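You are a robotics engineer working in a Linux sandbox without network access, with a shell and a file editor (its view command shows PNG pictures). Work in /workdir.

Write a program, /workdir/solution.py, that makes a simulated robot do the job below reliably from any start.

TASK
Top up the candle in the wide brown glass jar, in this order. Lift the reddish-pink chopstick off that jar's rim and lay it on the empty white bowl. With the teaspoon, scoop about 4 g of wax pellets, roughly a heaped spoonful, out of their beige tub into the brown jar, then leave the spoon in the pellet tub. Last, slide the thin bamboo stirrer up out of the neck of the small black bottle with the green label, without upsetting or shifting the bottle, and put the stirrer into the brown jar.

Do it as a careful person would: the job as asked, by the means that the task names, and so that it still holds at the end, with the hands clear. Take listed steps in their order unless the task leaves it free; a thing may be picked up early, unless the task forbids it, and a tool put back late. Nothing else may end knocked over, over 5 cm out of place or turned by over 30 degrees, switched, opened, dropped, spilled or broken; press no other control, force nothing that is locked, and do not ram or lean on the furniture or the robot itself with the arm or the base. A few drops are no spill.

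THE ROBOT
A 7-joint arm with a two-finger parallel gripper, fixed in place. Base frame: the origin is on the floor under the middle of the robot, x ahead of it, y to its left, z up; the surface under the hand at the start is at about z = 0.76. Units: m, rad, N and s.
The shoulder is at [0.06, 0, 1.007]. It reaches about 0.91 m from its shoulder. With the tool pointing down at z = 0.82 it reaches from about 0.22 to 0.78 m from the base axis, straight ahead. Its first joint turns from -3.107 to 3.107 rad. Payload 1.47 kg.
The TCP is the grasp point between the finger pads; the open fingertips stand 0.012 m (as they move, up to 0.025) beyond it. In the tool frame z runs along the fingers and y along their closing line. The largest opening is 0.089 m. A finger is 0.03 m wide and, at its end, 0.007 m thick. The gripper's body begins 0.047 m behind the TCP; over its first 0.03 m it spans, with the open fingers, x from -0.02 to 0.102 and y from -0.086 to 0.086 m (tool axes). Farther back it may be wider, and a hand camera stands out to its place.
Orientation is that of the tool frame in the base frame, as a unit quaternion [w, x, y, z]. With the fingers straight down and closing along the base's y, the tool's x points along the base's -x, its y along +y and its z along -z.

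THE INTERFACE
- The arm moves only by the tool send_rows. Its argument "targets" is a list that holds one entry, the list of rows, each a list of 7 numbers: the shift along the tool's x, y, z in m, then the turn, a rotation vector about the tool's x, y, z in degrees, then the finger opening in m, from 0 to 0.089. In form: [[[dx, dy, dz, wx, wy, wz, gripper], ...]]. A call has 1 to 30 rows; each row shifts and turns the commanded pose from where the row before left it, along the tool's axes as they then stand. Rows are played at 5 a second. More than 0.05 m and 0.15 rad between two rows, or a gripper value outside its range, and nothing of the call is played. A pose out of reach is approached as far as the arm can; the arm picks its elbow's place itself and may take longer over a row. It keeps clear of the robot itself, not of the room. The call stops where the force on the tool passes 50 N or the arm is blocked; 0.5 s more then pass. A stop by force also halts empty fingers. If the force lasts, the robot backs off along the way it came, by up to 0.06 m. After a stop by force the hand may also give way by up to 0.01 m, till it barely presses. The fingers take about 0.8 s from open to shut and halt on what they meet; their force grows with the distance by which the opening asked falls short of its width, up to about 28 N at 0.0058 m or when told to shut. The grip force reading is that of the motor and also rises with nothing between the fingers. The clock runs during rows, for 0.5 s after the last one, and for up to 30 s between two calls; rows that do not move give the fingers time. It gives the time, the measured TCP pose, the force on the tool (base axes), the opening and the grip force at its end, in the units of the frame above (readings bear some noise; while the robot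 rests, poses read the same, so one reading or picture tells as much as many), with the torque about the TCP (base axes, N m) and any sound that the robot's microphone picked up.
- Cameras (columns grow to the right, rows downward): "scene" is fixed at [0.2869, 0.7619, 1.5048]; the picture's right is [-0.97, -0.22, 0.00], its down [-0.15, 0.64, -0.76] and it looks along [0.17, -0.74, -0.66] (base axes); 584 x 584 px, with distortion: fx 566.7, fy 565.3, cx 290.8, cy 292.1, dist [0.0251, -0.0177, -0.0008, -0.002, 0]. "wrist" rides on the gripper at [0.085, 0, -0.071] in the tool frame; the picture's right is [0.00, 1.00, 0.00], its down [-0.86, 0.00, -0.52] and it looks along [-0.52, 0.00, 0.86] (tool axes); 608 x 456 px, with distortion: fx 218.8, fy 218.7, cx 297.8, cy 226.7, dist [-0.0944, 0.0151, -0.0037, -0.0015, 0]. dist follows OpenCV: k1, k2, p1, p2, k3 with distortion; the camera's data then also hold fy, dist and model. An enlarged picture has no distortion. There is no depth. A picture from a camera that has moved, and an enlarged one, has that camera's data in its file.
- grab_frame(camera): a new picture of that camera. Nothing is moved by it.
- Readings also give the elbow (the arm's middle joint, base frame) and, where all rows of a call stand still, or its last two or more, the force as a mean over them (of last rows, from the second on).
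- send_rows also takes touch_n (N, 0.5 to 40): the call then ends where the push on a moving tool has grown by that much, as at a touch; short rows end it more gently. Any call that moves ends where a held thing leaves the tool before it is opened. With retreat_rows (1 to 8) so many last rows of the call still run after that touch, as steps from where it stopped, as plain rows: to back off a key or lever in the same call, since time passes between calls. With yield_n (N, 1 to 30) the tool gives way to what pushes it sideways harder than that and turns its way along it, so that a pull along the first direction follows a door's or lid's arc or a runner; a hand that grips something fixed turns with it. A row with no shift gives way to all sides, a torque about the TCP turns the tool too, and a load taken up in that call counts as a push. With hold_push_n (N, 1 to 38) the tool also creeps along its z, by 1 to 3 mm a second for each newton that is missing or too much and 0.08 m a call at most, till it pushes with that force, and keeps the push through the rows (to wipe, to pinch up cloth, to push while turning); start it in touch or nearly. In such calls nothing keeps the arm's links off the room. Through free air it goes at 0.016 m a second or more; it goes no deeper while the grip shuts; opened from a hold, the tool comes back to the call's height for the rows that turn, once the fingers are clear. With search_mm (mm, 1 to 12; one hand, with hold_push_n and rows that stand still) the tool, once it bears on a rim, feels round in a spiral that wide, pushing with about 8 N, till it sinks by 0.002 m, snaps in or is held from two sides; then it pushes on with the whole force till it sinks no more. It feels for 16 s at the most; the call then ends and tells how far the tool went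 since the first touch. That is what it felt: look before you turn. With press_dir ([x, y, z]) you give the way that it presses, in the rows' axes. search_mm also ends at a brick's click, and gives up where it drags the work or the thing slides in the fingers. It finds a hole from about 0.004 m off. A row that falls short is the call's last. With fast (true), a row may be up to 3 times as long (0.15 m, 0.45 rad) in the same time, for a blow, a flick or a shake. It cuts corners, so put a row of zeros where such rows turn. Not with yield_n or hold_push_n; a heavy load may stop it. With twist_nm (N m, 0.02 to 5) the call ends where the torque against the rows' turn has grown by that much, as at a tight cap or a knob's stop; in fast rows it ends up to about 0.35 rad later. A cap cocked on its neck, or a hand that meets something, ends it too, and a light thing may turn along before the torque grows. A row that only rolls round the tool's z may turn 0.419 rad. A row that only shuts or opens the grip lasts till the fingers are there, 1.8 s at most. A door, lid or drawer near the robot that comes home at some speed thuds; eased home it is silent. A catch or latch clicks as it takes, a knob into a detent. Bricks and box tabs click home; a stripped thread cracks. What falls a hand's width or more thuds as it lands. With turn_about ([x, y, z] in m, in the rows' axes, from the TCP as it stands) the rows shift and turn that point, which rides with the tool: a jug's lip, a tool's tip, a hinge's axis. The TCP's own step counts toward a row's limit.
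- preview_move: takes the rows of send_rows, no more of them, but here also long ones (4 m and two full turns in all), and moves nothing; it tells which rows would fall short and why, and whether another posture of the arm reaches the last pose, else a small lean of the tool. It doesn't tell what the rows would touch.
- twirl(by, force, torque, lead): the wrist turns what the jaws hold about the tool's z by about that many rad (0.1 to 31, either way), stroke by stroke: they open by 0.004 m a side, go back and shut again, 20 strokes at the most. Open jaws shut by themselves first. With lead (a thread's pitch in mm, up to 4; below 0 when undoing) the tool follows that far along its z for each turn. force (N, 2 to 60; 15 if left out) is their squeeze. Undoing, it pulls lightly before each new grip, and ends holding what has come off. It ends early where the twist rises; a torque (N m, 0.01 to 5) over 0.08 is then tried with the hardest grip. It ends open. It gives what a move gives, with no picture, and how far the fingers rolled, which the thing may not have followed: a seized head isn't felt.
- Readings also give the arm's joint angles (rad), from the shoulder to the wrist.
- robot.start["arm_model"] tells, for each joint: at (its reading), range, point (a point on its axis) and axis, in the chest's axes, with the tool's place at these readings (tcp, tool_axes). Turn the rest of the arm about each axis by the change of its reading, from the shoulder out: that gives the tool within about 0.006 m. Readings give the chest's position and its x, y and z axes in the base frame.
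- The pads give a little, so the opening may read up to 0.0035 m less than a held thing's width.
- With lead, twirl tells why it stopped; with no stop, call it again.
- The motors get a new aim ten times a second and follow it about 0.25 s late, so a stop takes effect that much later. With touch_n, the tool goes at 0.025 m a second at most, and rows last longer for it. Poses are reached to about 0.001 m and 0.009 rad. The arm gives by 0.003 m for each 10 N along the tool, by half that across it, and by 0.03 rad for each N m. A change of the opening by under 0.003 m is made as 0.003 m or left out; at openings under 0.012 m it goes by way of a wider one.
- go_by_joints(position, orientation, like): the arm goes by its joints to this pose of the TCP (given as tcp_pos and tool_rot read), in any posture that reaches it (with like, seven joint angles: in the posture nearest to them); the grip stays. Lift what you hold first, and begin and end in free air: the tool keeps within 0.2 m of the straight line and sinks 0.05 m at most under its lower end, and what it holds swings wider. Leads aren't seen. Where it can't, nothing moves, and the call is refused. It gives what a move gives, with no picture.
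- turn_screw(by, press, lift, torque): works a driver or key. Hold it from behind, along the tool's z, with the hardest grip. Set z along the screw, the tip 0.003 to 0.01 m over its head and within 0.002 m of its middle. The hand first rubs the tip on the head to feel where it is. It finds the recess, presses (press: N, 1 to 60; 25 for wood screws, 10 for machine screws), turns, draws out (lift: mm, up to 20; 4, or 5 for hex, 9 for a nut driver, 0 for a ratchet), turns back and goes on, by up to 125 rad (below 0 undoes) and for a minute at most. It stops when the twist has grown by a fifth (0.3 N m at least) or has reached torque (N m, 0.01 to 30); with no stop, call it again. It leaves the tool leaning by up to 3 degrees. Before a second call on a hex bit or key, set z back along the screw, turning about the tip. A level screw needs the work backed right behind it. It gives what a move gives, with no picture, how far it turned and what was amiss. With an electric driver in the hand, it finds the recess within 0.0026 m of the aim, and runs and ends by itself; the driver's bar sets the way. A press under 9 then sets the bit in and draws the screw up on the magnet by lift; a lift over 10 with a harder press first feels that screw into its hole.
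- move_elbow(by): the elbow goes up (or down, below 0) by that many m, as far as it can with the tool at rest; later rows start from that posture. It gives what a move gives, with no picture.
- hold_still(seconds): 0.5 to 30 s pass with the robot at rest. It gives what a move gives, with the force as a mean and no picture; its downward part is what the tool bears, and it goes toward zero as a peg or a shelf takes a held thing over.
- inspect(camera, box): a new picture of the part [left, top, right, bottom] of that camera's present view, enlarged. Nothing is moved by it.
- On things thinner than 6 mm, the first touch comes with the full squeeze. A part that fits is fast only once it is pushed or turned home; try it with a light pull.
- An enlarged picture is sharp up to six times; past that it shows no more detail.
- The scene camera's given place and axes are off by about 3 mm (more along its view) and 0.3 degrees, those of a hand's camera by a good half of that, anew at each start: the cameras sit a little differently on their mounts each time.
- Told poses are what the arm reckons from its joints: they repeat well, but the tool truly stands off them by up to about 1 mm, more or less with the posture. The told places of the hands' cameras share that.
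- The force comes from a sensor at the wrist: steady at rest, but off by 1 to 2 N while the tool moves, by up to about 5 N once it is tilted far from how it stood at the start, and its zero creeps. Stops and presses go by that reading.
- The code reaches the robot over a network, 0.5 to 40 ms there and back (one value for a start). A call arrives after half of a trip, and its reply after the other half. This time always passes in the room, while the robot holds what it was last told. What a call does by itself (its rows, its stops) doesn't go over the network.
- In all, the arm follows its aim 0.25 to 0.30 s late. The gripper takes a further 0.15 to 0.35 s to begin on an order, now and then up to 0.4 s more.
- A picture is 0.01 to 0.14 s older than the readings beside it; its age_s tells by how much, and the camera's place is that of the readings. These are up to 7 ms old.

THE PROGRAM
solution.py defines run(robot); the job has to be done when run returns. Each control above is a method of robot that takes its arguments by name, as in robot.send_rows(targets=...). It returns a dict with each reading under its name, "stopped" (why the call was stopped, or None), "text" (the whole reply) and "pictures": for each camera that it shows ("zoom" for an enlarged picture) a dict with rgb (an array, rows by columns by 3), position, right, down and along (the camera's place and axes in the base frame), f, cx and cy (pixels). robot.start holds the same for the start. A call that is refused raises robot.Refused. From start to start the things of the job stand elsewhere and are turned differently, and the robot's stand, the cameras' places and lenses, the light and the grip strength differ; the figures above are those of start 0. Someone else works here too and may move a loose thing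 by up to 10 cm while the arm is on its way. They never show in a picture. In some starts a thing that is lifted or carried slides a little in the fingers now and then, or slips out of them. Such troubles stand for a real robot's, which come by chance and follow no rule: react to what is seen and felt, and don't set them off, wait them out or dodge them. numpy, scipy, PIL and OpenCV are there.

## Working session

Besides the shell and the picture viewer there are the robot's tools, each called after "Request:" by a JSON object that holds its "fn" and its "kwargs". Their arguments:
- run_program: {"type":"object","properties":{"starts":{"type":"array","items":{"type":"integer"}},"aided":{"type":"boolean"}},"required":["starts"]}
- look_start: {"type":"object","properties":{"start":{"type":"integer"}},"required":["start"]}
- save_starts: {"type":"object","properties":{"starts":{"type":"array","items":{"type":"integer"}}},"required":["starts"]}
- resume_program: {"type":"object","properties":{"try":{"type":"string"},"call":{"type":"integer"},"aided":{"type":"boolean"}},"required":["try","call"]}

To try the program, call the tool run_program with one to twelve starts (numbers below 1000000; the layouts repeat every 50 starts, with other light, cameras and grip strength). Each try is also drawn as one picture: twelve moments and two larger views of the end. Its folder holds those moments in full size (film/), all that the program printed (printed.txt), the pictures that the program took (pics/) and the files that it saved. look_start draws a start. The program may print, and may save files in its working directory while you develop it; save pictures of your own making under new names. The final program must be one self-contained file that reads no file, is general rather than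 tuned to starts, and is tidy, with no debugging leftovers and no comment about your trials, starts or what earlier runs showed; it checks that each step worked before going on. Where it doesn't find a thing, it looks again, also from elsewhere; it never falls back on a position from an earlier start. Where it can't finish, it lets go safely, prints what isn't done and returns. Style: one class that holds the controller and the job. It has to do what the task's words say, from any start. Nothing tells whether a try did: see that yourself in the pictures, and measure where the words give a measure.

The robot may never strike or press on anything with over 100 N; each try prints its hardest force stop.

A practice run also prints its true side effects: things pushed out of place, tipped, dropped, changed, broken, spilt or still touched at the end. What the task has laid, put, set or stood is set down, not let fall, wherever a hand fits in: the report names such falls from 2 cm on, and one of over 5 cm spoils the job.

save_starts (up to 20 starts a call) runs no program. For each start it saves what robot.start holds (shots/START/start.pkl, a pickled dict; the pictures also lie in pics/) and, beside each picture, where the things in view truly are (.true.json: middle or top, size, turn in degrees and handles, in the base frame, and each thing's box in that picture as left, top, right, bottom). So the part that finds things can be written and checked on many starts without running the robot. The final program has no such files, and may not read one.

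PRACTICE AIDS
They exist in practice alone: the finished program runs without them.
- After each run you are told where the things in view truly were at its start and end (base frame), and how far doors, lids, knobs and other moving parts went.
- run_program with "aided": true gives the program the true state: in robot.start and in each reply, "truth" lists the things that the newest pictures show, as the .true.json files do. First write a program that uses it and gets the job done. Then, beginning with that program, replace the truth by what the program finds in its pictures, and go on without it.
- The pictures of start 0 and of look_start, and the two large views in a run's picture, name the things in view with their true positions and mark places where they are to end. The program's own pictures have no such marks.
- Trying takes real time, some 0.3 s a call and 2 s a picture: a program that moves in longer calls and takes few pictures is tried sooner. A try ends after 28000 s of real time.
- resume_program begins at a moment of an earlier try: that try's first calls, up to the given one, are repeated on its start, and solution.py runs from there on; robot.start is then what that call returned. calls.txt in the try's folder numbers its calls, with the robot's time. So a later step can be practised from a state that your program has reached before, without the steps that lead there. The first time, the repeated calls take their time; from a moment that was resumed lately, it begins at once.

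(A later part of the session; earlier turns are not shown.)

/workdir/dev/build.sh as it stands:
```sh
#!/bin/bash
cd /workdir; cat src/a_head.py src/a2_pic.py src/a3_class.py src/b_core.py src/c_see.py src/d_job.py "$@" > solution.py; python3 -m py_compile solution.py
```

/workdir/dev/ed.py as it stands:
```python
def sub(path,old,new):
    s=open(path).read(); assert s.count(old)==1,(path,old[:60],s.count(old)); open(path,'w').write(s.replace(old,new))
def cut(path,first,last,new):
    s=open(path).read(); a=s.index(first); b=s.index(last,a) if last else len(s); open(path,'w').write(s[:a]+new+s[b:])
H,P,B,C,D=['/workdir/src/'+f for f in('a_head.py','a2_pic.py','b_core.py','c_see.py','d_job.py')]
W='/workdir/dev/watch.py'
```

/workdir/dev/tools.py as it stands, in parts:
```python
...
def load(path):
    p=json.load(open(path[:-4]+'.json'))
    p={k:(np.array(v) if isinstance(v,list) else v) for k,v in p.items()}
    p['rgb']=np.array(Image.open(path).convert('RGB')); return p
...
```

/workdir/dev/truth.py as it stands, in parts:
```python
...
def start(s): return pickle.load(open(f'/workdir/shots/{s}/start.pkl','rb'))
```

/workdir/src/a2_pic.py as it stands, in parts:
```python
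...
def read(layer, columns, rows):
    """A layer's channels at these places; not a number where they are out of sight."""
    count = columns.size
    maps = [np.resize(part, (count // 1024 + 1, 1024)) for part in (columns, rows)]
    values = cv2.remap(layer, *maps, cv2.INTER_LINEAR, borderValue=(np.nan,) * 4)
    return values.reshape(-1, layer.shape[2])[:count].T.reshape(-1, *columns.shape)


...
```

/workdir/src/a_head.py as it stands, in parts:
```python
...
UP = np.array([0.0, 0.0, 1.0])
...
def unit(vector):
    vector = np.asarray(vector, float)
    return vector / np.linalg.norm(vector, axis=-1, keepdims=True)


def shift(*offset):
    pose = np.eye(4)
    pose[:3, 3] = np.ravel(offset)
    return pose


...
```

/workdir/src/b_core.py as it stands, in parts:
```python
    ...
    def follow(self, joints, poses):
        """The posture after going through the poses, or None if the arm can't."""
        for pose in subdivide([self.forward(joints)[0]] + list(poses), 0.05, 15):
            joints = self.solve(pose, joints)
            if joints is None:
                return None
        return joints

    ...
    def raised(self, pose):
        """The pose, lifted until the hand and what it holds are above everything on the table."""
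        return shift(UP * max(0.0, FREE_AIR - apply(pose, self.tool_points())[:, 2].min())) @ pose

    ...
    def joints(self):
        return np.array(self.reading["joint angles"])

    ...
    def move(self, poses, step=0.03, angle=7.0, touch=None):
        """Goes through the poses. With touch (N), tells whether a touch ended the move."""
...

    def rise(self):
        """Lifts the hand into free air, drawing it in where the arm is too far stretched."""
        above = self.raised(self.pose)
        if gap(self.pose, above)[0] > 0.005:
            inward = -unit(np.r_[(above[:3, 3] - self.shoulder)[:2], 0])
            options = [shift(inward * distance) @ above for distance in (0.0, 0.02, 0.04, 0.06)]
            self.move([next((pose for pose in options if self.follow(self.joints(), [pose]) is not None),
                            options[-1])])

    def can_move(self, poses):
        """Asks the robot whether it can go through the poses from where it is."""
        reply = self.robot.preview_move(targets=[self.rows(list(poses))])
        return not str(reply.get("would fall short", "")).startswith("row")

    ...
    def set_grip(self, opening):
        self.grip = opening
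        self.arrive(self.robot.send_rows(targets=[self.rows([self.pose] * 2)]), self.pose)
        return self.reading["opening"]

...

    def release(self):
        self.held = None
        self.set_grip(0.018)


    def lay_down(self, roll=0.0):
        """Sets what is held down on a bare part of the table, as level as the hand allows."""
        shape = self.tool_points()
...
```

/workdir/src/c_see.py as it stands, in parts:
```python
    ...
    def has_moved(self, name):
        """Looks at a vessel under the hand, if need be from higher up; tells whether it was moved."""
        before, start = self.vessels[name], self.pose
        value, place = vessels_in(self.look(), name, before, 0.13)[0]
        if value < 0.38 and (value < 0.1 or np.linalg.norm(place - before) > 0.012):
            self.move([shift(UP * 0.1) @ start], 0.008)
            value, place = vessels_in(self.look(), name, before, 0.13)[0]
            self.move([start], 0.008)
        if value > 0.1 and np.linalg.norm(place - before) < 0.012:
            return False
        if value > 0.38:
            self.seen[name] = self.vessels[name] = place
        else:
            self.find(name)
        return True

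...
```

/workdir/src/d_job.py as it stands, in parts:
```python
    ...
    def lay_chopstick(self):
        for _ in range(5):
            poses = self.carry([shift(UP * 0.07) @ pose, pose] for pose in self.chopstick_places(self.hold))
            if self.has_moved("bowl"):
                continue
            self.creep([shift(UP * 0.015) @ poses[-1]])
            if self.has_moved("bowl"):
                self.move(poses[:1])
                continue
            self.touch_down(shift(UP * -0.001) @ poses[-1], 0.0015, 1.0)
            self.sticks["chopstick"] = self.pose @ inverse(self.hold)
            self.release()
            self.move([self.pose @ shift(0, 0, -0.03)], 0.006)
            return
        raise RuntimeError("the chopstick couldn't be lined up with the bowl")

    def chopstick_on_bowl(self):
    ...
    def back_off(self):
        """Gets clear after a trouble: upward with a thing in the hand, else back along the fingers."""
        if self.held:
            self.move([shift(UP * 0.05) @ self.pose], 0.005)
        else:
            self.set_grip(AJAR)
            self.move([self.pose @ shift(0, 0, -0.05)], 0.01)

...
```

Request:
{"fn": "run_program", "kwargs": {"starts": [25,26,27,28,29,30,31,32], "aided": true}}

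```text
start 25: the program ran to its end; ended at 200 s after 132 calls; force stops 0; side effects: none; picture: runs/020_start25/film.png
truly, at the start (base frame, m): rosewood chopstick middle [0.234, 0.702, 0.843], turned 168.0 degrees; weighing bowl middle [0.412, 0.583, 0.788], turned 3.0 degrees; teaspoon middle [0.222, 0.527, 0.767], turned 62.0 degrees; wax pellet tub middle [0.358, 0.392, 0.804], turned -179.0 degrees; amber candle jar middle [0.257, 0.709, 0.817], turned 0.0 degrees; bamboo stirrer middle [0.035, 0.862, 0.838], turned 168.0 degrees; oil bottle middle [0.029, 0.863, 0.79], turned -12.0 degrees; rose petal middle [0.146, 0.629, 0.763], turned 98.0 degrees
truly, at the end (base frame, m): rosewood chopstick middle [0.412, 0.571, 0.82], turned -90.0 degrees; weighing bowl middle [0.412, 0.583, 0.788], turned 3.0 degrees; teaspoon middle [0.352, 0.37, 0.837], turned 77.0 degrees; wax pellet tub middle [0.358, 0.392, 0.804], turned -179.0 degrees; amber candle jar middle [0.257, 0.709, 0.817], turned 0.0 degrees; bamboo stirrer middle [0.247, 0.705, 0.812], turned -48.0 degrees; oil bottle middle [0.029, 0.863, 0.79], turned -12.0 degrees; rose petal middle [0.151, 0.662, 0.763], turned 101.0 degrees; rose petal middle [0.146, 0.629, 0.763], turned 98.0 degrees; rose petal middle [0.145, 0.671, 0.763], turned 10.0 degrees; rose petal middle [0.152, 0.687, 0.763], turned 33.0 degrees; rose petal middle [0.132, 0.644, 0.763], turned 96.0 degrees; rose bud middle [0.175, 0.751, 0.765], turned 11.0 degrees; rose bud middle [0.164, 0.756, 0.766], turned -165.0 degrees; dark chopstick middle [0.212, 0.891, 0.851], turned 135.0 degrees; rose bud middle [0.185, 0.776, 0.767], turned -25.0 degrees
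   [80] slid [2.800e-03 1.175e+01]
   [83] slid [2.1e-03 6.5e+00]
The job is done.
h0.64 h0.62 g4.03 h0.61 h0.65 h0.64 lean0.75 lean0.91 calls 132 cpu 12

start 26: the program ran to its end; ended at 245 s after 158 calls; force stops 0; side effects: none; picture: runs/020_start26/film.png
truly, at the start (base frame, m): rosewood chopstick middle [0.284, 0.702, 0.843], turned 168.0 degrees; weighing bowl middle [0.491, 0.697, 0.788], turned 14.0 degrees; teaspoon middle [0.024, 0.434, 0.767], turned 47.0 degrees; wax pellet tub middle [0.496, 0.436, 0.804], turned -158.0 degrees; amber candle jar middle [0.307, 0.709, 0.817], turned 0.0 degrees; bamboo stirrer middle [0.085, 0.862, 0.838], turned 168.0 degrees; oil bottle middle [0.079, 0.863, 0.79], turned -12.0 degrees; lighter key middle [-0.262, 0.625, 0.78], slid to -0.0 (shut 0.0, open 0.004); candle lighter middle [-0.237, 0.625, 0.769], turned 0.0 degrees; rose candle middle [-0.068, 0.805, 0.801], turned 8.0 degrees
truly, at the end (base frame, m): rosewood chopstick middle [0.496, 0.684, 0.82], turned -75.0 degrees; weighing bowl middle [0.491, 0.697, 0.788], turned 14.0 degrees; teaspoon middle [0.501, 0.415, 0.838], turned 102.0 degrees; wax pellet tub middle [0.496, 0.436, 0.804], turned -158.0 degrees; amber candle jar middle [0.307, 0.709, 0.817], turned 0.0 degrees; bamboo stirrer middle [0.295, 0.703, 0.812], turned -44.0 degrees; oil bottle middle [0.079, 0.863, 0.79], turned -12.0 degrees; rose petal middle [0.201, 0.662, 0.763], turned 101.0 degrees; rose petal middle [0.196, 0.629, 0.763], turned 98.0 degrees; rose petal middle [0.195, 0.671, 0.763], turned 10.0 degrees; rose petal middle [0.202, 0.687, 0.763], turned 33.0 degrees; rose petal middle [0.182, 0.644, 0.763], turned 96.0 degrees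; rose bud middle [0.225, 0.751, 0.765], turned 11.0 degrees; rose bud middle [0.238, 0.76, 0.765], turned 12.0 degrees; rose bud middle [0.214, 0.756, 0.766], turned -165.0 degrees; dark chopstick middle [0.262, 0.891, 0.851], turned 135.0 degrees
truly, parts that move: lighter key slides from 0 (shut) to 4 (open) mm: -0 at the start, -0 to -0 on the way, -0 at the end
   [53] MOVED spoon [0.024, 0.434, 0.767] 47.0 -> [0.063, 0.473, 0.767] 47.0 tilt 0 tcp [0.0197, 0.4285, 0.8009]
Trying to spoon the pellets into the jar: the spoon was moved.
   [65] levelling
   [110] slid [2.7e-03 7.0e+00]
The job is done.
h0.63 h0.58 g3.72 h0.52 h0.52 lean0.89 lean0.89 calls 158 cpu 16

start 27: the program ran to its end; ended at 208 s after 130 calls; force stops 0; side effects: none; picture: runs/020_start27/film.png
truly, at the start (base frame, m): rosewood chopstick middle [0.662, 0.332, 0.843], turned 123.0 degrees; weighing bowl middle [0.807, 0.191, 0.788], turned 111.0 degrees; teaspoon middle [0.199, 0.282, 0.767], turned 128.0 degrees; wax pellet tub middle [0.408, 0.138, 0.804], turned -86.0 degrees; amber candle jar middle [0.683, 0.32, 0.817], turned -45.0 degrees; bamboo stirrer middle [0.634, 0.585, 0.838], turned 123.0 degrees; oil bottle middle [0.631, 0.59, 0.79], turned -57.0 degrees
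truly, at the end (base frame, m): rosewood chopstick middle [0.797, 0.18, 0.82], turned -135.0 degrees; weighing bowl middle [0.808, 0.191, 0.788], turned 111.0 degrees; teaspoon middle [0.39, 0.129, 0.839], turned 28.0 degrees; wax pellet tub middle [0.411, 0.136, 0.804], turned -86.0 degrees; amber candle jar middle [0.683, 0.32, 0.817], turned -45.0 degrees; bamboo stirrer middle [0.693, 0.318, 0.811], turned 105.0 degrees; oil bottle middle [0.631, 0.59, 0.79], turned -57.0 degrees; rose petal middle [0.575, 0.361, 0.763], turned 56.0 degrees; rose petal middle [0.548, 0.341, 0.763], turned 53.0 degrees; rose petal middle [0.577, 0.372, 0.763], turned -35.0 degrees; rose petal middle [0.593, 0.379, 0.763], turned -12.0 degrees; rose petal middle [0.549, 0.362, 0.763], turned 51.0 degrees; rose bud middle [0.655, 0.408, 0.765], turned -34.0 degrees; rose bud middle [0.67, 0.404, 0.765], turned -33.0 degrees; rose bud middle [0.65, 0.418, 0.766], turned 150.0 degrees; dark chopstick middle [0.78, 0.48, 0.851], turned 90.0 degrees
truly, parts that move: lighter key slides from 0 (shut) to 4 (open) mm: -0 at the start, -0 to -0 on the way, -0 at the end
   [80] slid [2.80e-03 6.25e+00]
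The job is done.
h0.60 h0.66 g4.24 h0.62 h0.65 lean0.21 lean0.87 lean0.88 calls 130 cpu 11

start 28: the program ran to its end; ended at 245 s after 162 calls; force stops 0; side effects: none; picture: runs/020_start28/film.png
truly, at the start (base frame, m): rosewood chopstick middle [0.602, -0.334, 0.843], turned 78.0 degrees; weighing bowl middle [0.583, -0.518, 0.788], turned -77.0 degrees; teaspoon middle [0.246, -0.101, 0.767], turned -111.0 degrees; wax pellet tub middle [0.386, -0.117, 0.804], turned -53.0 degrees; amber candle jar middle [0.609, -0.357, 0.817], turned -90.0 degrees; bamboo stirrer middle [0.762, -0.135, 0.838], turned 78.0 degrees; oil bottle middle [0.763, -0.129, 0.79], turned -102.0 degrees
truly, at the end (base frame, m): rosewood chopstick middle [0.567, -0.52, 0.82], turned -180.0 degrees; weighing bowl middle [0.583, -0.518, 0.788], turned -77.0 degrees; teaspoon middle [0.371, -0.107, 0.839], turned -31.0 degrees; wax pellet tub middle [0.386, -0.117, 0.804], turned -53.0 degrees; amber candle jar middle [0.609, -0.357, 0.817], turned -90.0 degrees; bamboo stirrer middle [0.606, -0.367, 0.812], turned 7.0 degrees; oil bottle middle [0.763, -0.129, 0.79], turned -102.0 degrees; rose petal middle [0.562, -0.251, 0.763], turned 11.0 degrees; rose petal middle [0.529, -0.246, 0.763], turned 8.0 degrees; rose petal middle [0.571, -0.245, 0.763], turned -80.0 degrees; rose petal middle [0.587, -0.252, 0.763], turned -57.0 degrees; rose petal middle [0.544, -0.232, 0.763], turned 6.0 degrees; rose bud middle [0.651, -0.275, 0.765], turned -79.0 degrees; rose bud middle [0.66, -0.288, 0.765], turned -78.0 degrees; rose bud middle [0.656, -0.264, 0.766], turned 104.0 degrees; dark chopstick middle [0.791, -0.312, 0.851], turned 45.0 degrees
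truly, parts that move: lighter key slides from 0 (shut) to 4 (open) mm: -0 at the start, -0 to -0 on the way, -0 at the end
   [54] MOVED spoon [0.246, -0.101, 0.767] -111.0 -> [0.275, -0.026, 0.767] -111.0 tilt 0 tcp [0.2484, -0.0957, 0.8004]
Trying to spoon the pellets into the jar: the spoon was moved.
   [69] find spoon 7 calls err [ 0.7 -0.8]
   [69] levelling
   [114] slid [2.900e-03 6.125e+00]
The job is done.
h0.64 h0.62 g4.15 h0.62 h0.62 lean0.89 lean0.98 calls 162 cpu 13

start 29: the program ran to its end; ended at 152 s after 100 calls; force stops 0; side effects: none; picture: runs/020_start29/film.png
truly, at the start (base frame, m): rosewood chopstick middle [0.652, -0.284, 0.843], turned 77.0 degrees; weighing bowl middle [0.662, -0.474, 0.788], turned -74.0 degrees; teaspoon middle [0.338, 0.069, 0.767], turned 117.0 degrees; wax pellet tub middle [0.49, -0.509, 0.804], turned -6.0 degrees; amber candle jar middle [0.659, -0.307, 0.817], turned -90.0 degrees; bamboo stirrer middle [0.812, -0.086, 0.838], turned 78.0 degrees; oil bottle middle [0.813, -0.08, 0.79], turned -102.0 degrees
truly, at the end (base frame, m): rosewood chopstick middle [0.654, -0.471, 0.82], turned 150.0 degrees; weighing bowl middle [0.662, -0.474, 0.788], turned -74.0 degrees; teaspoon middle [0.468, -0.517, 0.838], turned 21.0 degrees; wax pellet tub middle [0.491, -0.509, 0.804], turned -6.0 degrees; amber candle jar middle [0.659, -0.307, 0.817], turned -90.0 degrees; bamboo stirrer middle [0.812, -0.086, 0.838], turned 78.0 degrees; oil bottle middle [0.813, -0.08, 0.79], turned -102.0 degrees; rose petal middle [0.579, -0.196, 0.763], turned 8.0 degrees; rose petal middle [0.612, -0.201, 0.763], turned 11.0 degrees; rose petal middle [0.671, -0.243, 0.762], turned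 7.0 degrees; rose petal middle [0.594, -0.183, 0.763], turned 6.0 degrees; rose petal middle [0.621, -0.196, 0.763], turned -80.0 degrees; rose petal middle [0.637, -0.202, 0.763], turned -57.0 degrees; rose bud middle [0.71, -0.238, 0.765], turned -78.0 degrees; rose bud middle [0.701, -0.226, 0.765], turned -79.0 degrees; rose bud middle [0.726, -0.235, 0.767], turned -115.0 degrees
truly, parts that move: lighter key slides from 0 (shut) to 4 (open) mm: -0 at the start, -0 to -0 on the way, -0 at the end
   [83] slid [2.000e-03 3.375e+00]
Trying to leave the spoon in the tub: the arm fell short.
Trying to leave the spoon in the tub: the arm fell short.
Trying to leave the spoon in the tub: the arm fell short.
Trying to leave the spoon in the tub: the arm fell short.
Trying to leave the spoon in the tub: the arm fell short.
Not done: leave the spoon in the tub; put the stirrer into the jar.
h0.57 h0.53 g4.10 h0.55 h0.56 calls 100 cpu 11

start 30: the program ran to its end; ended at 200 s after 129 calls; force stops 0; side effects: none; picture: runs/020_start30/film.png
truly, at the start (base frame, m): rosewood chopstick middle [0.602, -0.284, 0.843], turned 77.0 degrees; weighing bowl middle [0.539, -0.464, 0.788], turned -102.0 degrees; teaspoon middle [0.362, -0.162, 0.767], turned -121.0 degrees; wax pellet tub middle [0.304, -0.358, 0.804], turned 134.0 degrees; amber candle jar middle [0.609, -0.307, 0.817], turned -90.0 degrees; bamboo stirrer middle [0.762, -0.086, 0.838], turned 78.0 degrees; oil bottle middle [0.763, -0.08, 0.79], turned -102.0 degrees; rose petal middle [0.529, -0.196, 0.763], turned 8.0 degrees
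truly, at the end (base frame, m): rosewood chopstick middle [0.524, -0.46, 0.82], turned 165.0 degrees; weighing bowl middle [0.539, -0.464, 0.788], turned -102.0 degrees; teaspoon middle [0.282, -0.347, 0.84], turned -27.0 degrees; wax pellet tub middle [0.304, -0.36, 0.804], turned 133.0 degrees; amber candle jar middle [0.609, -0.307, 0.817], turned -90.0 degrees; bamboo stirrer middle [0.603, -0.317, 0.812], turned -10.0 degrees; oil bottle middle [0.763, -0.079, 0.79], turned -102.0 degrees; rose petal middle [0.562, -0.201, 0.763], turned 11.0 degrees; rose petal middle [0.529, -0.196, 0.763], turned 8.0 degrees; rose petal middle [0.571, -0.195, 0.763], turned -80.0 degrees; rose petal middle [0.587, -0.202, 0.763], turned -57.0 degrees; rose petal middle [0.544, -0.182, 0.763], turned 6.0 degrees; rose bud middle [0.651, -0.226, 0.765], turned -79.0 degrees; rose bud middle [0.66, -0.238, 0.765], turned -78.0 degrees; rose bud middle [0.656, -0.215, 0.766], turned 105.0 degrees; dark chopstick middle [0.791, -0.262, 0.851], turned 45.0 degrees
   [81] slid [1.9e-03 6.5e+00]
The job is done.
h0.60 h0.66 g3.43 h0.66 h0.67 lean0.54 lean0.96 calls 129 cpu 11

start 31: the program ran to its end; ended at 205 s after 130 calls; force stops 0; side effects: none; picture: runs/020_start31/film.png
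truly, at the start (base frame, m): rosewood chopstick middle [0.662, 0.332, 0.843], turned 123.0 degrees; weighing bowl middle [0.765, 0.186, 0.788], turned -55.0 degrees; teaspoon middle [0.305, 0.479, 0.767], turned -43.0 degrees; wax pellet tub middle [0.368, 0.165, 0.804], turned 88.0 degrees; amber candle jar middle [0.683, 0.32, 0.817], turned -45.0 degrees; bamboo stirrer middle [0.634, 0.585, 0.838], turned 123.0 degrees; oil bottle middle [0.631, 0.59, 0.79], turned -57.0 degrees
truly, at the end (base frame, m): rosewood chopstick middle [0.76, 0.179, 0.82], turned -135.0 degrees; weighing bowl middle [0.765, 0.186, 0.788], turned -55.0 degrees; teaspoon middle [0.352, 0.155, 0.84], turned 29.0 degrees; wax pellet tub middle [0.371, 0.164, 0.804], turned 88.0 degrees; amber candle jar middle [0.683, 0.32, 0.817], turned -45.0 degrees; bamboo stirrer middle [0.677, 0.327, 0.811], turned -115.0 degrees; oil bottle middle [0.631, 0.59, 0.79], turned -57.0 degrees; rose petal middle [0.575, 0.361, 0.763], turned 56.0 degrees; rose petal middle [0.548, 0.341, 0.763], turned 53.0 degrees; rose petal middle [0.577, 0.372, 0.763], turned -35.0 degrees; rose petal middle [0.593, 0.379, 0.763], turned -12.0 degrees; rose petal middle [0.549, 0.362, 0.763], turned 51.0 degrees; rose bud middle [0.655, 0.408, 0.765], turned -34.0 degrees; rose bud middle [0.67, 0.404, 0.765], turned -33.0 degrees; rose bud middle [0.65, 0.418, 0.766], turned 150.0 degrees; dark chopstick middle [0.78, 0.48, 0.851], turned 90.0 degrees
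truly, parts that move: lighter key slides from 0 (shut) to 4 (open) mm: -0 at the start, -0 to -0 on the way, -0 at the end
   [12] find chopstick 4 calls err [-2.8  4.5 -0.4]
   [80] slid [2.2e-03 6.5e+00]
The job is done.
h0.61 h0.65 g3.76 h0.64 h0.64 lean0.18 lean0.87 lean0.99 calls 130 cpu 11

start 32: the program ran to its end; ended at 195 s after 130 calls; force stops 0; side effects: none; picture: runs/020_start32/film.png
truly, at the start (base frame, m): rosewood chopstick middle [0.602, -0.284, 0.843], turned 77.0 degrees; weighing bowl middle [0.589, -0.47, 0.788], turned 158.0 degrees; teaspoon middle [0.313, -0.073, 0.767], turned -155.0 degrees; wax pellet tub middle [0.395, -0.254, 0.804], turned -173.0 degrees; amber candle jar middle [0.609, -0.307, 0.817], turned -90.0 degrees; bamboo stirrer middle [0.762, -0.086, 0.838], turned 78.0 degrees; oil bottle middle [0.763, -0.08, 0.79], turned -102.0 degrees
truly, at the end (base frame, m): rosewood chopstick middle [0.575, -0.471, 0.82], turned -180.0 degrees; weighing bowl middle [0.589, -0.47, 0.788], turned 158.0 degrees; teaspoon middle [0.377, -0.246, 0.839], turned -29.0 degrees; wax pellet tub middle [0.395, -0.257, 0.804], turned -173.0 degrees; amber candle jar middle [0.609, -0.307, 0.817], turned -90.0 degrees; bamboo stirrer middle [0.621, -0.308, 0.812], turned 107.0 degrees; oil bottle middle [0.763, -0.08, 0.79], turned -102.0 degrees; rose petal middle [0.562, -0.201, 0.763], turned 11.0 degrees; rose petal middle [0.529, -0.196, 0.763], turned 8.0 degrees; rose petal middle [0.571, -0.195, 0.763], turned -80.0 degrees; rose petal middle [0.587, -0.202, 0.763], turned -57.0 degrees; rose petal middle [0.621, -0.243, 0.762], turned 7.0 degrees; rose petal middle [0.544, -0.182, 0.763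], turned 6.0 degrees; rose bud middle [0.651, -0.226, 0.765], turned -79.0 degrees; rose bud middle [0.66, -0.238, 0.765], turned -78.0 degrees; rose bud middle [0.656, -0.215, 0.766], turned 105.0 degrees
   [82] slid [2.200e-03 7.375e+00]
The job is done.
h0.56 h0.59 g4.51 h0.59 h0.61 lean0.87 lean0.95 calls 130 cpu 11
```

```bash
cd /workdir; python3 - <<'E'
import json
for l in open('runs/020_start29/log.jsonl'):
    e=json.loads(l)
    if e['n']>=84 and e['n']<=95: print(e['n'],e['what'],e['tcp_pos'],e['opening'],e['joint angles'],(e['stopped'] or '')[:50])
E
sed -n 88,93p runs/020_start29/calls.txt | cut -c1-400; python3 - <<'E'
import pickle
s=pickle.load(open('/workdir/shots/29/start.pkl','rb')); print(s['arm_model']['range'])
E
```

```text
84 preview_move None None None 
85 send_rows [0.4109, -0.4469, 0.9248] 0.0073 [-0.829, 0.36, -0.101, 1.702, 0.077, 1.077, -1.311] 
86 grab_frame None None None 
87 grab_frame None None None 
88 send_rows [0.4596, -0.5197, 0.9004] 0.0073 [-0.637, 1.038, -0.276, 0.721, -0.246, 1.621, -1.138] 
89 send_rows [0.4763, -0.5141, 0.8593] 0.0066 [-0.641, 1.075, -0.246, 0.752, -0.215, 1.539, -1.101] 
90 send_rows [0.4764, -0.5139, 0.8592] 0.0178 [-0.641, 1.075, -0.246, 0.752, -0.215, 1.539, -1.101] 
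91 send_rows [0.4894, -0.5079, 0.8876] 0.0178 [-0.651, 1.192, -0.264, 0.457, -0.188, 1.716, -1.133] 
92 send_rows [0.4897, -0.5081, 0.8882] 0.0259 [-0.649, 1.189, -0.264, 0.461, -0.187, 1.716, -1.133] 
93 send_rows [0.4902, -0.5063, 0.891] 0.0259 [-0.646, 1.18, -0.264, 0.469, -0.188, 1.716, -1.131] 
94 send_rows [0.4902, -0.5063, 0.8911] 0.0259 [-0.646, 1.18, -0.264, 0.469, -0.188, 1.716, -1.131] 
95 send_rows [0.492, -0.5047, 0.8948] 0.0259 [-0.648, 1.192, -0.265, 0.435, -0.187, 1.735, -1.134] 
88 135.9 s send_rows
89 139.6 s send_rows
90 141.1 s send_rows
91 142.9 s send_rows
92 144.2 s send_rows
93 144.9 s send_rows
[[-3.05433, 3.05433], [-2.02458, 2.05949], [-3.05433, 3.05433], [-0.05236, 3.15905], [-3.05433, 3.05433], [-1.65806, 3.10669], [-3.05433, 3.05433]]
```

```bash
cd /workdir; python3 - <<'E'
exec(open('dev/ed.py').read())
cut(B,'    def rise(self):','    def can_move(','''    def retreat(self, way, step):
        """Shifts the hand this way, drawing it in as well where the arm is too far stretched."""
        inward = -unit((self.pose[:3, 3] - self.shoulder) * (1, 1, 0))
        options = [shift(way + inward * distance) @ self.pose for distance in (0.0, 0.015, 0.03, 0.045, 0.06)]
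        self.move([next((pose for pose in options if self.follow(self.joints(), [pose]) is not None),
                        options[-1])], step)

    def rise(self):
        """Lifts the hand into free air."""
        height = self.raised(self.pose)[2, 3] - self.pose[2, 3]
        if height > 0.005:
            self.retreat(UP * height, 0.03)

''')
sub(B,'''    def release(self):
        self.held = None
        self.set_grip(0.018)
''','''    def release(self):
        """Lets go and draws the fingers back."""
        self.held = None
        self.set_grip(0.018)
        self.robot.hold_still(seconds=0.5)
        self.retreat(-0.045 * self.pose[:3, 2], 0.006)
''')
sub(B,'''                self.release()
                self.move([shift(UP * 0.05) @ self.pose], 0.008)
                return
''','''                return self.release()
''')
sub(D,'''            self.release()
            self.move([self.pose @ shift(0, 0, -0.03)], 0.006)
            return
''','''            return self.release()
''')
sub(D,'''            self.release()
            self.move([self.pose @ shift(0, 0, -0.06)], 0.008)
            return
''','''            return self.release()
''')
sub(D,'''            self.release()
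            self.robot.hold_still(seconds=0.5)
            self.move([self.pose @ shift(0, 0, -0.05)], 0.006)
            return
''','''            return self.release()
''')
sub(D,'self.move([shift(UP * 0.05) @ self.pose], 0.005)','self.retreat(UP * 0.05, 0.005)')
sub(D,'self.move([self.pose @ shift(0, 0, -0.05)], 0.01)','self.retreat(-0.05 * self.pose[:3, 2], 0.01)')
sub(C,'self.move([shift(UP * 0.1) @ start], 0.008)','self.retreat(UP * 0.1, 0.008)')
E
dev/build.sh dev/aided.py dev/watch.py
```

```text
(no output)
```

Request:
{"fn": "run_program", "kwargs": {"starts": [29,33,34,35,36,37,38,39,40], "aided": true}}

```text
start 29: the program ran to its end; ended at 206 s after 135 calls; force stops 0; side effects: none; picture: runs/021_start29/film.png
truly, at the start (base frame, m): rosewood chopstick middle [0.652, -0.284, 0.843], turned 77.0 degrees; weighing bowl middle [0.662, -0.474, 0.788], turned -74.0 degrees; teaspoon middle [0.338, 0.069, 0.767], turned 117.0 degrees; wax pellet tub middle [0.49, -0.509, 0.804], turned -6.0 degrees; amber candle jar middle [0.659, -0.307, 0.817], turned -90.0 degrees; bamboo stirrer middle [0.812, -0.086, 0.838], turned 78.0 degrees; oil bottle middle [0.813, -0.08, 0.79], turned -102.0 degrees
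truly, at the end (base frame, m): rosewood chopstick middle [0.651, -0.469, 0.82], turned 150.0 degrees; weighing bowl middle [0.662, -0.474, 0.788], turned -74.0 degrees; teaspoon middle [0.468, -0.517, 0.838], turned 22.0 degrees; wax pellet tub middle [0.49, -0.509, 0.804], turned -6.0 degrees; amber candle jar middle [0.659, -0.307, 0.817], turned -90.0 degrees; bamboo stirrer middle [0.65, -0.298, 0.812], turned -117.0 degrees; oil bottle middle [0.813, -0.08, 0.79], turned -102.0 degrees; rose petal middle [0.612, -0.201, 0.763], turned 11.0 degrees; rose petal middle [0.579, -0.196, 0.763], turned 8.0 degrees; rose petal middle [0.621, -0.196, 0.763], turned -80.0 degrees; rose petal middle [0.637, -0.202, 0.763], turned -57.0 degrees; rose petal middle [0.671, -0.243, 0.762], turned 7.0 degrees; rose petal middle [0.594, -0.183, 0.763], turned 6.0 degrees; rose bud middle [0.701, -0.226, 0.765], turned -79.0 degrees; rose bud middle [0.71, -0.238, 0.765], turned -78.0 degrees; rose bud middle [0.706, -0.215, 0.766], turned 105.0 degrees
truly, parts that move: lighter key slides from 0 (shut) to 4 (open) mm: -0 at the start, -0 to -0 on the way, -0 at the end
   [68] slid [1.400e-03 3.875e+00]
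The job is done.
h0.58 h0.55 h0.53 g4.80 h0.51 lean0.90 lean0.96 calls 135 cpu 15

start 33: the program ran to its end; ended at 224 s after 167 calls; force stops 0; side effects: none; picture: runs/021_start33/film.png
truly, at the start (base frame, m): rosewood chopstick middle [0.234, 0.652, 0.843], turned 168.0 degrees; weighing bowl middle [0.431, 0.747, 0.788], turned 112.0 degrees; teaspoon middle [0.043, 0.336, 0.767], turned -157.0 degrees; wax pellet tub middle [0.427, 0.338, 0.804], turned 12.0 degrees; amber candle jar middle [0.257, 0.659, 0.817], turned 0.0 degrees; bamboo stirrer middle [0.035, 0.812, 0.838], turned 168.0 degrees; oil bottle middle [0.029, 0.813, 0.79], turned -12.0 degrees
truly, at the end (base frame, m): rosewood chopstick middle [0.439, 0.746, 0.82], turned -15.0 degrees; weighing bowl middle [0.431, 0.747, 0.788], turned 112.0 degrees; teaspoon middle [0.421, 0.319, 0.839], turned 75.0 degrees; wax pellet tub middle [0.427, 0.338, 0.804], turned 12.0 degrees; amber candle jar middle [0.257, 0.66, 0.817], turned 0.0 degrees; bamboo stirrer middle [0.265, 0.655, 0.811], turned -146.0 degrees; oil bottle middle [0.029, 0.813, 0.79], turned -12.0 degrees; rose petal middle [0.151, 0.612, 0.763], turned 101.0 degrees; rose petal middle [0.146, 0.579, 0.763], turned 98.0 degrees; rose petal middle [0.145, 0.621, 0.763], turned 10.0 degrees; rose petal middle [0.152, 0.637, 0.763], turned 33.0 degrees; rose petal middle [0.132, 0.594, 0.763], turned 96.0 degrees; rose bud middle [0.175, 0.701, 0.765], turned 11.0 degrees; rose bud middle [0.188, 0.71, 0.765], turned 12.0 degrees; rose bud middle [0.164, 0.706, 0.766], turned -165.0 degrees; dark chopstick middle [0.212, 0.841, 0.851], turned 135.0 degrees
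   [100] slid [1.6e-03 3.5e+00]
The job is done.
h0.57 h0.67 h0.65 g4.32 h0.62 lean0.75 lean0.88 calls 167 cpu 16

start 34: the program ran to its end; ended at 197 s after 130 calls; force stops 0; side effects: none; picture: runs/021_start34/film.png
truly, at the start (base frame, m): rosewood chopstick middle [0.652, -0.284, 0.843], turned 77.0 degrees; weighing bowl middle [0.627, -0.486, 0.788], turned 55.0 degrees; teaspoon middle [0.288, -0.037, 0.767], turned -97.0 degrees; wax pellet tub middle [0.509, -0.113, 0.804], turned -106.0 degrees; amber candle jar middle [0.659, -0.307, 0.817], turned -90.0 degrees; bamboo stirrer middle [0.812, -0.086, 0.838], turned 78.0 degrees; oil bottle middle [0.813, -0.08, 0.79], turned -102.0 degrees; rose petal middle [0.579, -0.196, 0.763], turned 8.0 degrees
truly, at the end (base frame, m): rosewood chopstick middle [0.615, -0.488, 0.82], turned 180.0 degrees; weighing bowl middle [0.627, -0.486, 0.788], turned 55.0 degrees; teaspoon middle [0.492, -0.104, 0.838], turned -25.0 degrees; wax pellet tub middle [0.509, -0.113, 0.804], turned -106.0 degrees; amber candle jar middle [0.659, -0.307, 0.817], turned -90.0 degrees; bamboo stirrer middle [0.671, -0.309, 0.812], turned 115.0 degrees; oil bottle middle [0.813, -0.08, 0.79], turned -102.0 degrees; rose petal middle [0.612, -0.201, 0.763], turned 11.0 degrees; rose petal middle [0.579, -0.196, 0.763], turned 8.0 degrees; rose petal middle [0.621, -0.196, 0.763], turned -80.0 degrees; rose petal middle [0.637, -0.202, 0.763], turned -57.0 degrees; rose bud middle [0.701, -0.226, 0.765], turned -79.0 degrees; rose bud middle [0.71, -0.238, 0.765], turned -78.0 degrees; rose bud middle [0.706, -0.215, 0.766], turned 105.0 degrees; dark chopstick middle [0.841, -0.262,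 0.851], turned 45.0 degrees; rose bud middle [0.726, -0.235, 0.767], turned -115.0 degrees
truly, parts that move: lighter key slides from 0 (shut) to 4 (open) mm: -0 at the start, -0 to -0 on the way, -0 at the end
   [81] slid [3.20e-03 7.25e+00]
The job is done.
h0.61 h0.66 g3.93 h0.58 h0.56 lean0.93 lean0.95 calls 130 cpu 12

start 35: the program ran to its end; ended at 203 s after 128 calls; force stops 0; side effects: none; picture: runs/021_start35/film.png
truly, at the start (base frame, m): rosewood chopstick middle [0.284, 0.702, 0.843], turned 168.0 degrees; weighing bowl middle [0.466, 0.655, 0.788], turned 158.0 degrees; teaspoon middle [0.197, 0.374, 0.767], turned 14.0 degrees; wax pellet tub middle [0.138, 0.559, 0.804], turned 178.0 degrees; amber candle jar middle [0.307, 0.709, 0.817], turned 0.0 degrees; bamboo stirrer middle [0.085, 0.862, 0.838], turned 168.0 degrees; oil bottle middle [0.079, 0.863, 0.79], turned -12.0 degrees; rose petal middle [0.196, 0.629, 0.763], turned 98.0 degrees; rose petal middle [0.182, 0.644, 0.763], turned 96.0 degrees; rose petal middle [0.201, 0.662, 0.763], turned 101.0 degrees; rose petal middle [0.195, 0.671, 0.763], turned 10.0 degrees; rose petal middle [0.202, 0.687, 0.763], turned 33.0 degrees; rose petal middle [0.109, 0.724, 0.763], turned -12.0 degrees; rose bud middle [0.225, 0.751, 0.765], turned 11.0 degrees; rose bud middle [0.214, 0.756, 0.766], turned -165.0 degrees; star anise middle [0.09, 0.744, 0.765], turned -12.0 degrees
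truly, at the end (base frame, m): rosewood chopstick middle [0.467, 0.633, 0.82], turned -90.0 degrees; weighing bowl middle [0.466, 0.655, 0.788], turned 158.0 degrees; teaspoon middle [0.132, 0.538, 0.84], turned 72.0 degrees; wax pellet tub middle [0.14, 0.56, 0.804], turned 178.0 degrees; amber candle jar middle [0.307, 0.709, 0.817], turned 0.0 degrees; bamboo stirrer middle [0.317, 0.703, 0.812], turned -147.0 degrees; oil bottle middle [0.078, 0.863, 0.79], turned -12.0 degrees; rose petal middle [0.201, 0.662, 0.763], turned 101.0 degrees; rose petal middle [0.196, 0.629, 0.763], turned 98.0 degrees; rose petal middle [0.195, 0.671, 0.763], turned 10.0 degrees; rose petal middle [0.202, 0.687, 0.763], turned 33.0 degrees; rose petal middle [0.182, 0.644, 0.763], turned 96.0 degrees; rose bud middle [0.225, 0.751, 0.765], turned 11.0 degrees; rose bud middle [0.238, 0.76, 0.765], turned 12.0 degrees; rose bud middle [0.214, 0.756, 0.766], turned -165.0 degrees; rose bud middle [0.235, 0.776, 0.767], turned -25.0 degrees
   [12] find chopstick 4 calls err [ 7.  -2.5 -0.4]
The job is done.
h0.70 h0.64 g4.18 h0.57 lean0.92 lean0.93 calls 128 cpu 13

start 36: the program ran to its end; ended at 268 s after 176 calls; force stops 0; side effects: none; picture: runs/021_start36/film.png
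truly, at the start (base frame, m): rosewood chopstick middle [0.602, -0.284, 0.843], turned 77.0 degrees; weighing bowl middle [0.527, -0.492, 0.788], turned 115.0 degrees; teaspoon middle [0.484, 0.047, 0.767], turned -164.0 degrees; wax pellet tub middle [0.261, -0.111, 0.804], turned 177.0 degrees; amber candle jar middle [0.609, -0.307, 0.817], turned -90.0 degrees; bamboo stirrer middle [0.762, -0.086, 0.838], turned 78.0 degrees; oil bottle middle [0.763, -0.08, 0.79], turned -102.0 degrees; rose petal middle [0.529, -0.196, 0.763], turned 8.0 degrees; rose petal middle [0.564, -0.209, 0.763], turned -119.0 degrees; rose petal middle [0.562, -0.201, 0.763], turned 11.0 degrees; rose petal middle [0.544, -0.182, 0.763], turned 6.0 degrees; rose petal middle [0.571, -0.195, 0.763], turned -80.0 degrees
truly, at the end (base frame, m): rosewood chopstick middle [0.511, -0.489, 0.82], turned 165.0 degrees; weighing bowl middle [0.527, -0.492, 0.788], turned 115.0 degrees; teaspoon middle [0.239, -0.101, 0.839], turned -28.0 degrees; wax pellet tub middle [0.261, -0.112, 0.804], turned 177.0 degrees; amber candle jar middle [0.609, -0.307, 0.817], turned -90.0 degrees; bamboo stirrer middle [0.612, -0.296, 0.812], turned -171.0 degrees; oil bottle middle [0.763, -0.08, 0.79], turned -102.0 degrees; rose petal middle [0.564, -0.209, 0.763], turned -119.0 degrees; rose petal middle [0.562, -0.201, 0.763], turned 11.0 degrees; rose petal middle [0.529, -0.196, 0.763], turned 8.0 degrees; rose petal middle [0.571, -0.195, 0.763], turned -80.0 degrees; rose petal middle [0.587, -0.202, 0.763], turned -57.0 degrees; rose petal middle [0.621, -0.243, 0.762], turned 7.0 degrees; rose petal middle [0.544, -0.182, 0.763], turned 6.0 degrees; rose bud middle [0.651, -0.226, 0.765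], turned -79.0 degrees; rose bud middle [0.66, -0.238, 0.765], turned -78.0 degrees
truly, parts that move: lighter key slides from 0 (shut) to 4 (open) mm: -0 at the start, -0 to -0 on the way, -0 at the end
   [58] MOVED spoon [0.484, 0.047, 0.767] -164.0 -> [0.405, 0.083, 0.767] -165.0 tilt 18 tcp [0.492, 0.0488, 0.8005]
Trying to spoon the pellets into the jar: the spoon was moved.
   [74] levelling
   [119] slid [3.50e-03 7.25e+00]
The job is done.
h0.54 h0.65 g2.83 h0.63 h0.63 lean0.23 lean0.54 lean0.99 calls 176 cpu 18

start 37: the program ran to its end; ended at 204 s after 130 calls; force stops 0; side effects: none; picture: runs/021_start37/film.png
truly, at the start (base frame, m): rosewood chopstick middle [0.652, -0.234, 0.843], turned 77.0 degrees; weighing bowl middle [0.64, -0.431, 0.788], turned -78.0 degrees; teaspoon middle [0.459, 0.099, 0.767], turned 78.0 degrees; wax pellet tub middle [0.427, -0.274, 0.804], turned 103.0 degrees; amber candle jar middle [0.659, -0.257, 0.817], turned -90.0 degrees; bamboo stirrer middle [0.812, -0.036, 0.838], turned 78.0 degrees; oil bottle middle [0.813, -0.03, 0.79], turned -102.0 degrees
truly, at the end (base frame, m): rosewood chopstick middle [0.629, -0.431, 0.82], turned -180.0 degrees; weighing bowl middle [0.64, -0.431, 0.788], turned -78.0 degrees; teaspoon middle [0.408, -0.265, 0.839], turned -22.0 degrees; wax pellet tub middle [0.427, -0.275, 0.804], turned 103.0 degrees; amber candle jar middle [0.659, -0.257, 0.817], turned -90.0 degrees; bamboo stirrer middle [0.66, -0.264, 0.811], turned 42.0 degrees; oil bottle middle [0.813, -0.03, 0.79], turned -102.0 degrees; rose petal middle [0.612, -0.151, 0.763], turned 11.0 degrees; rose petal middle [0.579, -0.146, 0.763], turned 8.0 degrees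; rose petal middle [0.621, -0.146, 0.763], turned -80.0 degrees; rose petal middle [0.637, -0.152, 0.763], turned -57.0 degrees; rose bud middle [0.701, -0.176, 0.765], turned -79.0 degrees; rose bud middle [0.71, -0.188, 0.765], turned -78.0 degrees; rose bud middle [0.706, -0.165, 0.766], turned 105.0 degrees; rose bud middle [0.726, -0.185, 0.767], turned -115.0 degrees; dark chopstick middle [0.841, -0.212, 0.851], turned 45.0 degrees
truly, parts that move: lighter key slides from 0 (shut) to 4 (open) mm: -0 at the start, -0 to -0 on the way, -0 at the end
   [81] slid [1.80e-03 3.25e+00]
The job is done.
h0.61 h0.66 g3.91 h0.58 h0.57 lean0.87 lean0.89 calls 130 cpu 12

start 38: the program ran to its end; ended at 202 s after 130 calls; force stops 0; side effects: none; picture: runs/021_start38/film.png
truly, at the start (base frame, m): rosewood chopstick middle [0.284, 0.652, 0.843], turned 168.0 degrees; weighing bowl middle [0.483, 0.579, 0.788], turned -99.0 degrees; teaspoon middle [0.26, 0.334, 0.767], turned 11.0 degrees; wax pellet tub middle [0.493, 0.357, 0.804], turned -106.0 degrees; amber candle jar middle [0.307, 0.659, 0.817], turned 0.0 degrees; bamboo stirrer middle [0.085, 0.812, 0.838], turned 168.0 degrees; oil bottle middle [0.079, 0.813, 0.79], turned -12.0 degrees
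truly, at the end (base frame, m): rosewood chopstick middle [0.484, 0.565, 0.82], turned -90.0 degrees; weighing bowl middle [0.483, 0.579, 0.788], turned -99.0 degrees; teaspoon middle [0.487, 0.337, 0.838], turned 71.0 degrees; wax pellet tub middle [0.494, 0.357, 0.804], turned -106.0 degrees; amber candle jar middle [0.307, 0.659, 0.817], turned 0.0 degrees; bamboo stirrer middle [0.312, 0.659, 0.811], turned 141.0 degrees; oil bottle middle [0.079, 0.813, 0.79], turned -12.0 degrees; rose petal middle [0.201, 0.612, 0.763], turned 101.0 degrees; rose petal middle [0.196, 0.579, 0.763], turned 98.0 degrees; rose petal middle [0.195, 0.621, 0.763], turned 10.0 degrees; rose petal middle [0.202, 0.637, 0.763], turned 33.0 degrees; rose petal middle [0.182, 0.594, 0.763], turned 96.0 degrees; rose bud middle [0.225, 0.701, 0.765], turned 11.0 degrees; rose bud middle [0.238, 0.71, 0.765], turned 12.0 degrees; rose bud middle [0.214, 0.706, 0.766], turned -165.0 degrees; dark chopstick middle [0.262, 0.841, 0.851], turned 135.0 degrees
   [81] slid [1.90e-03 5.75e+00]
The job is done.
h0.65 h0.58 g3.76 h0.46 h0.50 lean0.75 lean0.82 calls 130 cpu 12

start 39: the program ran to its end; ended at 207 s after 129 calls; force stops 0; side effects: none; picture: runs/021_start39/film.png
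truly, at the start (base frame, m): rosewood chopstick middle [0.234, 0.652, 0.843], turned 168.0 degrees; weighing bowl middle [0.408, 0.707, 0.788], turned 4.0 degrees; teaspoon middle [0.057, 0.405, 0.767], turned -130.0 degrees; wax pellet tub middle [0.306, 0.33, 0.804], turned 8.0 degrees; amber candle jar middle [0.257, 0.659, 0.817], turned 0.0 degrees; bamboo stirrer middle [0.035, 0.812, 0.838], turned 168.0 degrees; oil bottle middle [0.029, 0.813, 0.79], turned -12.0 degrees
truly, at the end (base frame, m): rosewood chopstick middle [0.412, 0.694, 0.82], turned -75.0 degrees; weighing bowl middle [0.408, 0.707, 0.788], turned 4.0 degrees; teaspoon middle [0.301, 0.307, 0.84], turned 75.0 degrees; wax pellet tub middle [0.307, 0.33, 0.804], turned 8.0 degrees; amber candle jar middle [0.257, 0.659, 0.817], turned 0.0 degrees; bamboo stirrer middle [0.263, 0.665, 0.811], turned 165.0 degrees; oil bottle middle [0.029, 0.813, 0.79], turned -12.0 degrees; rose petal middle [0.151, 0.612, 0.763], turned 101.0 degrees; rose petal middle [0.146, 0.579, 0.763], turned 98.0 degrees; rose petal middle [0.145, 0.621, 0.763], turned 10.0 degrees; rose petal middle [0.152, 0.637, 0.763], turned 33.0 degrees; rose petal middle [0.132, 0.594, 0.763], turned 96.0 degrees; rose bud middle [0.175, 0.701, 0.765], turned 11.0 degrees; rose bud middle [0.188, 0.71, 0.765], turned 12.0 degrees; rose bud middle [0.164, 0.706, 0.766], turned -165.0 degrees; dark chopstick middle [0.212, 0.841, 0.851], turned 135.0 degrees
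The job is done.
h0.50 h0.63 g4.66 h0.67 lean0.22 lean0.83 lean0.66 calls 129 cpu 13

start 40: the program ran to its end; ended at 195 s after 130 calls; force stops 0; side effects: none; picture: runs/021_start40/film.png
truly, at the start (base frame, m): rosewood chopstick middle [0.284, 0.652, 0.843], turned 168.0 degrees; weighing bowl middle [0.461, 0.531, 0.788], turned 12.0 degrees; teaspoon middle [0.149, 0.341, 0.767], turned 68.0 degrees; wax pellet tub middle [0.102, 0.505, 0.804], turned 106.0 degrees; amber candle jar middle [0.307, 0.659, 0.817], turned 0.0 degrees; bamboo stirrer middle [0.085, 0.812, 0.838], turned 168.0 degrees; oil bottle middle [0.079, 0.813, 0.79], turned -12.0 degrees
truly, at the end (base frame, m): rosewood chopstick middle [0.46, 0.517, 0.82], turned -105.0 degrees; weighing bowl middle [0.461, 0.531, 0.788], turned 11.0 degrees; teaspoon middle [0.097, 0.485, 0.839], turned 71.0 degrees; wax pellet tub middle [0.103, 0.505, 0.804], turned 106.0 degrees; amber candle jar middle [0.307, 0.659, 0.817], turned 0.0 degrees; bamboo stirrer middle [0.315, 0.664, 0.811], turned 151.0 degrees; oil bottle middle [0.078, 0.813, 0.79], turned -12.0 degrees; rose petal middle [0.201, 0.612, 0.763], turned 101.0 degrees; rose petal middle [0.196, 0.579, 0.763], turned 98.0 degrees; rose petal middle [0.195, 0.621, 0.763], turned 10.0 degrees; rose petal middle [0.202, 0.637, 0.763], turned 33.0 degrees; rose bud middle [0.225, 0.701, 0.765], turned 11.0 degrees; rose bud middle [0.238, 0.71, 0.765], turned 12.0 degrees; rose bud middle [0.214, 0.706, 0.766], turned -165.0 degrees; dark chopstick middle [0.262, 0.841, 0.851], turned 135.0 degrees; rose bud middle [0.235, 0.726, 0.767], turned -25.0 degrees
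   [81] slid [2.2e-03 3.5e+00]
The job is done.
h0.58 h0.63 g3.86 h0.61 h0.63 lean0.93 lean0.80 calls 130 cpu 12
```

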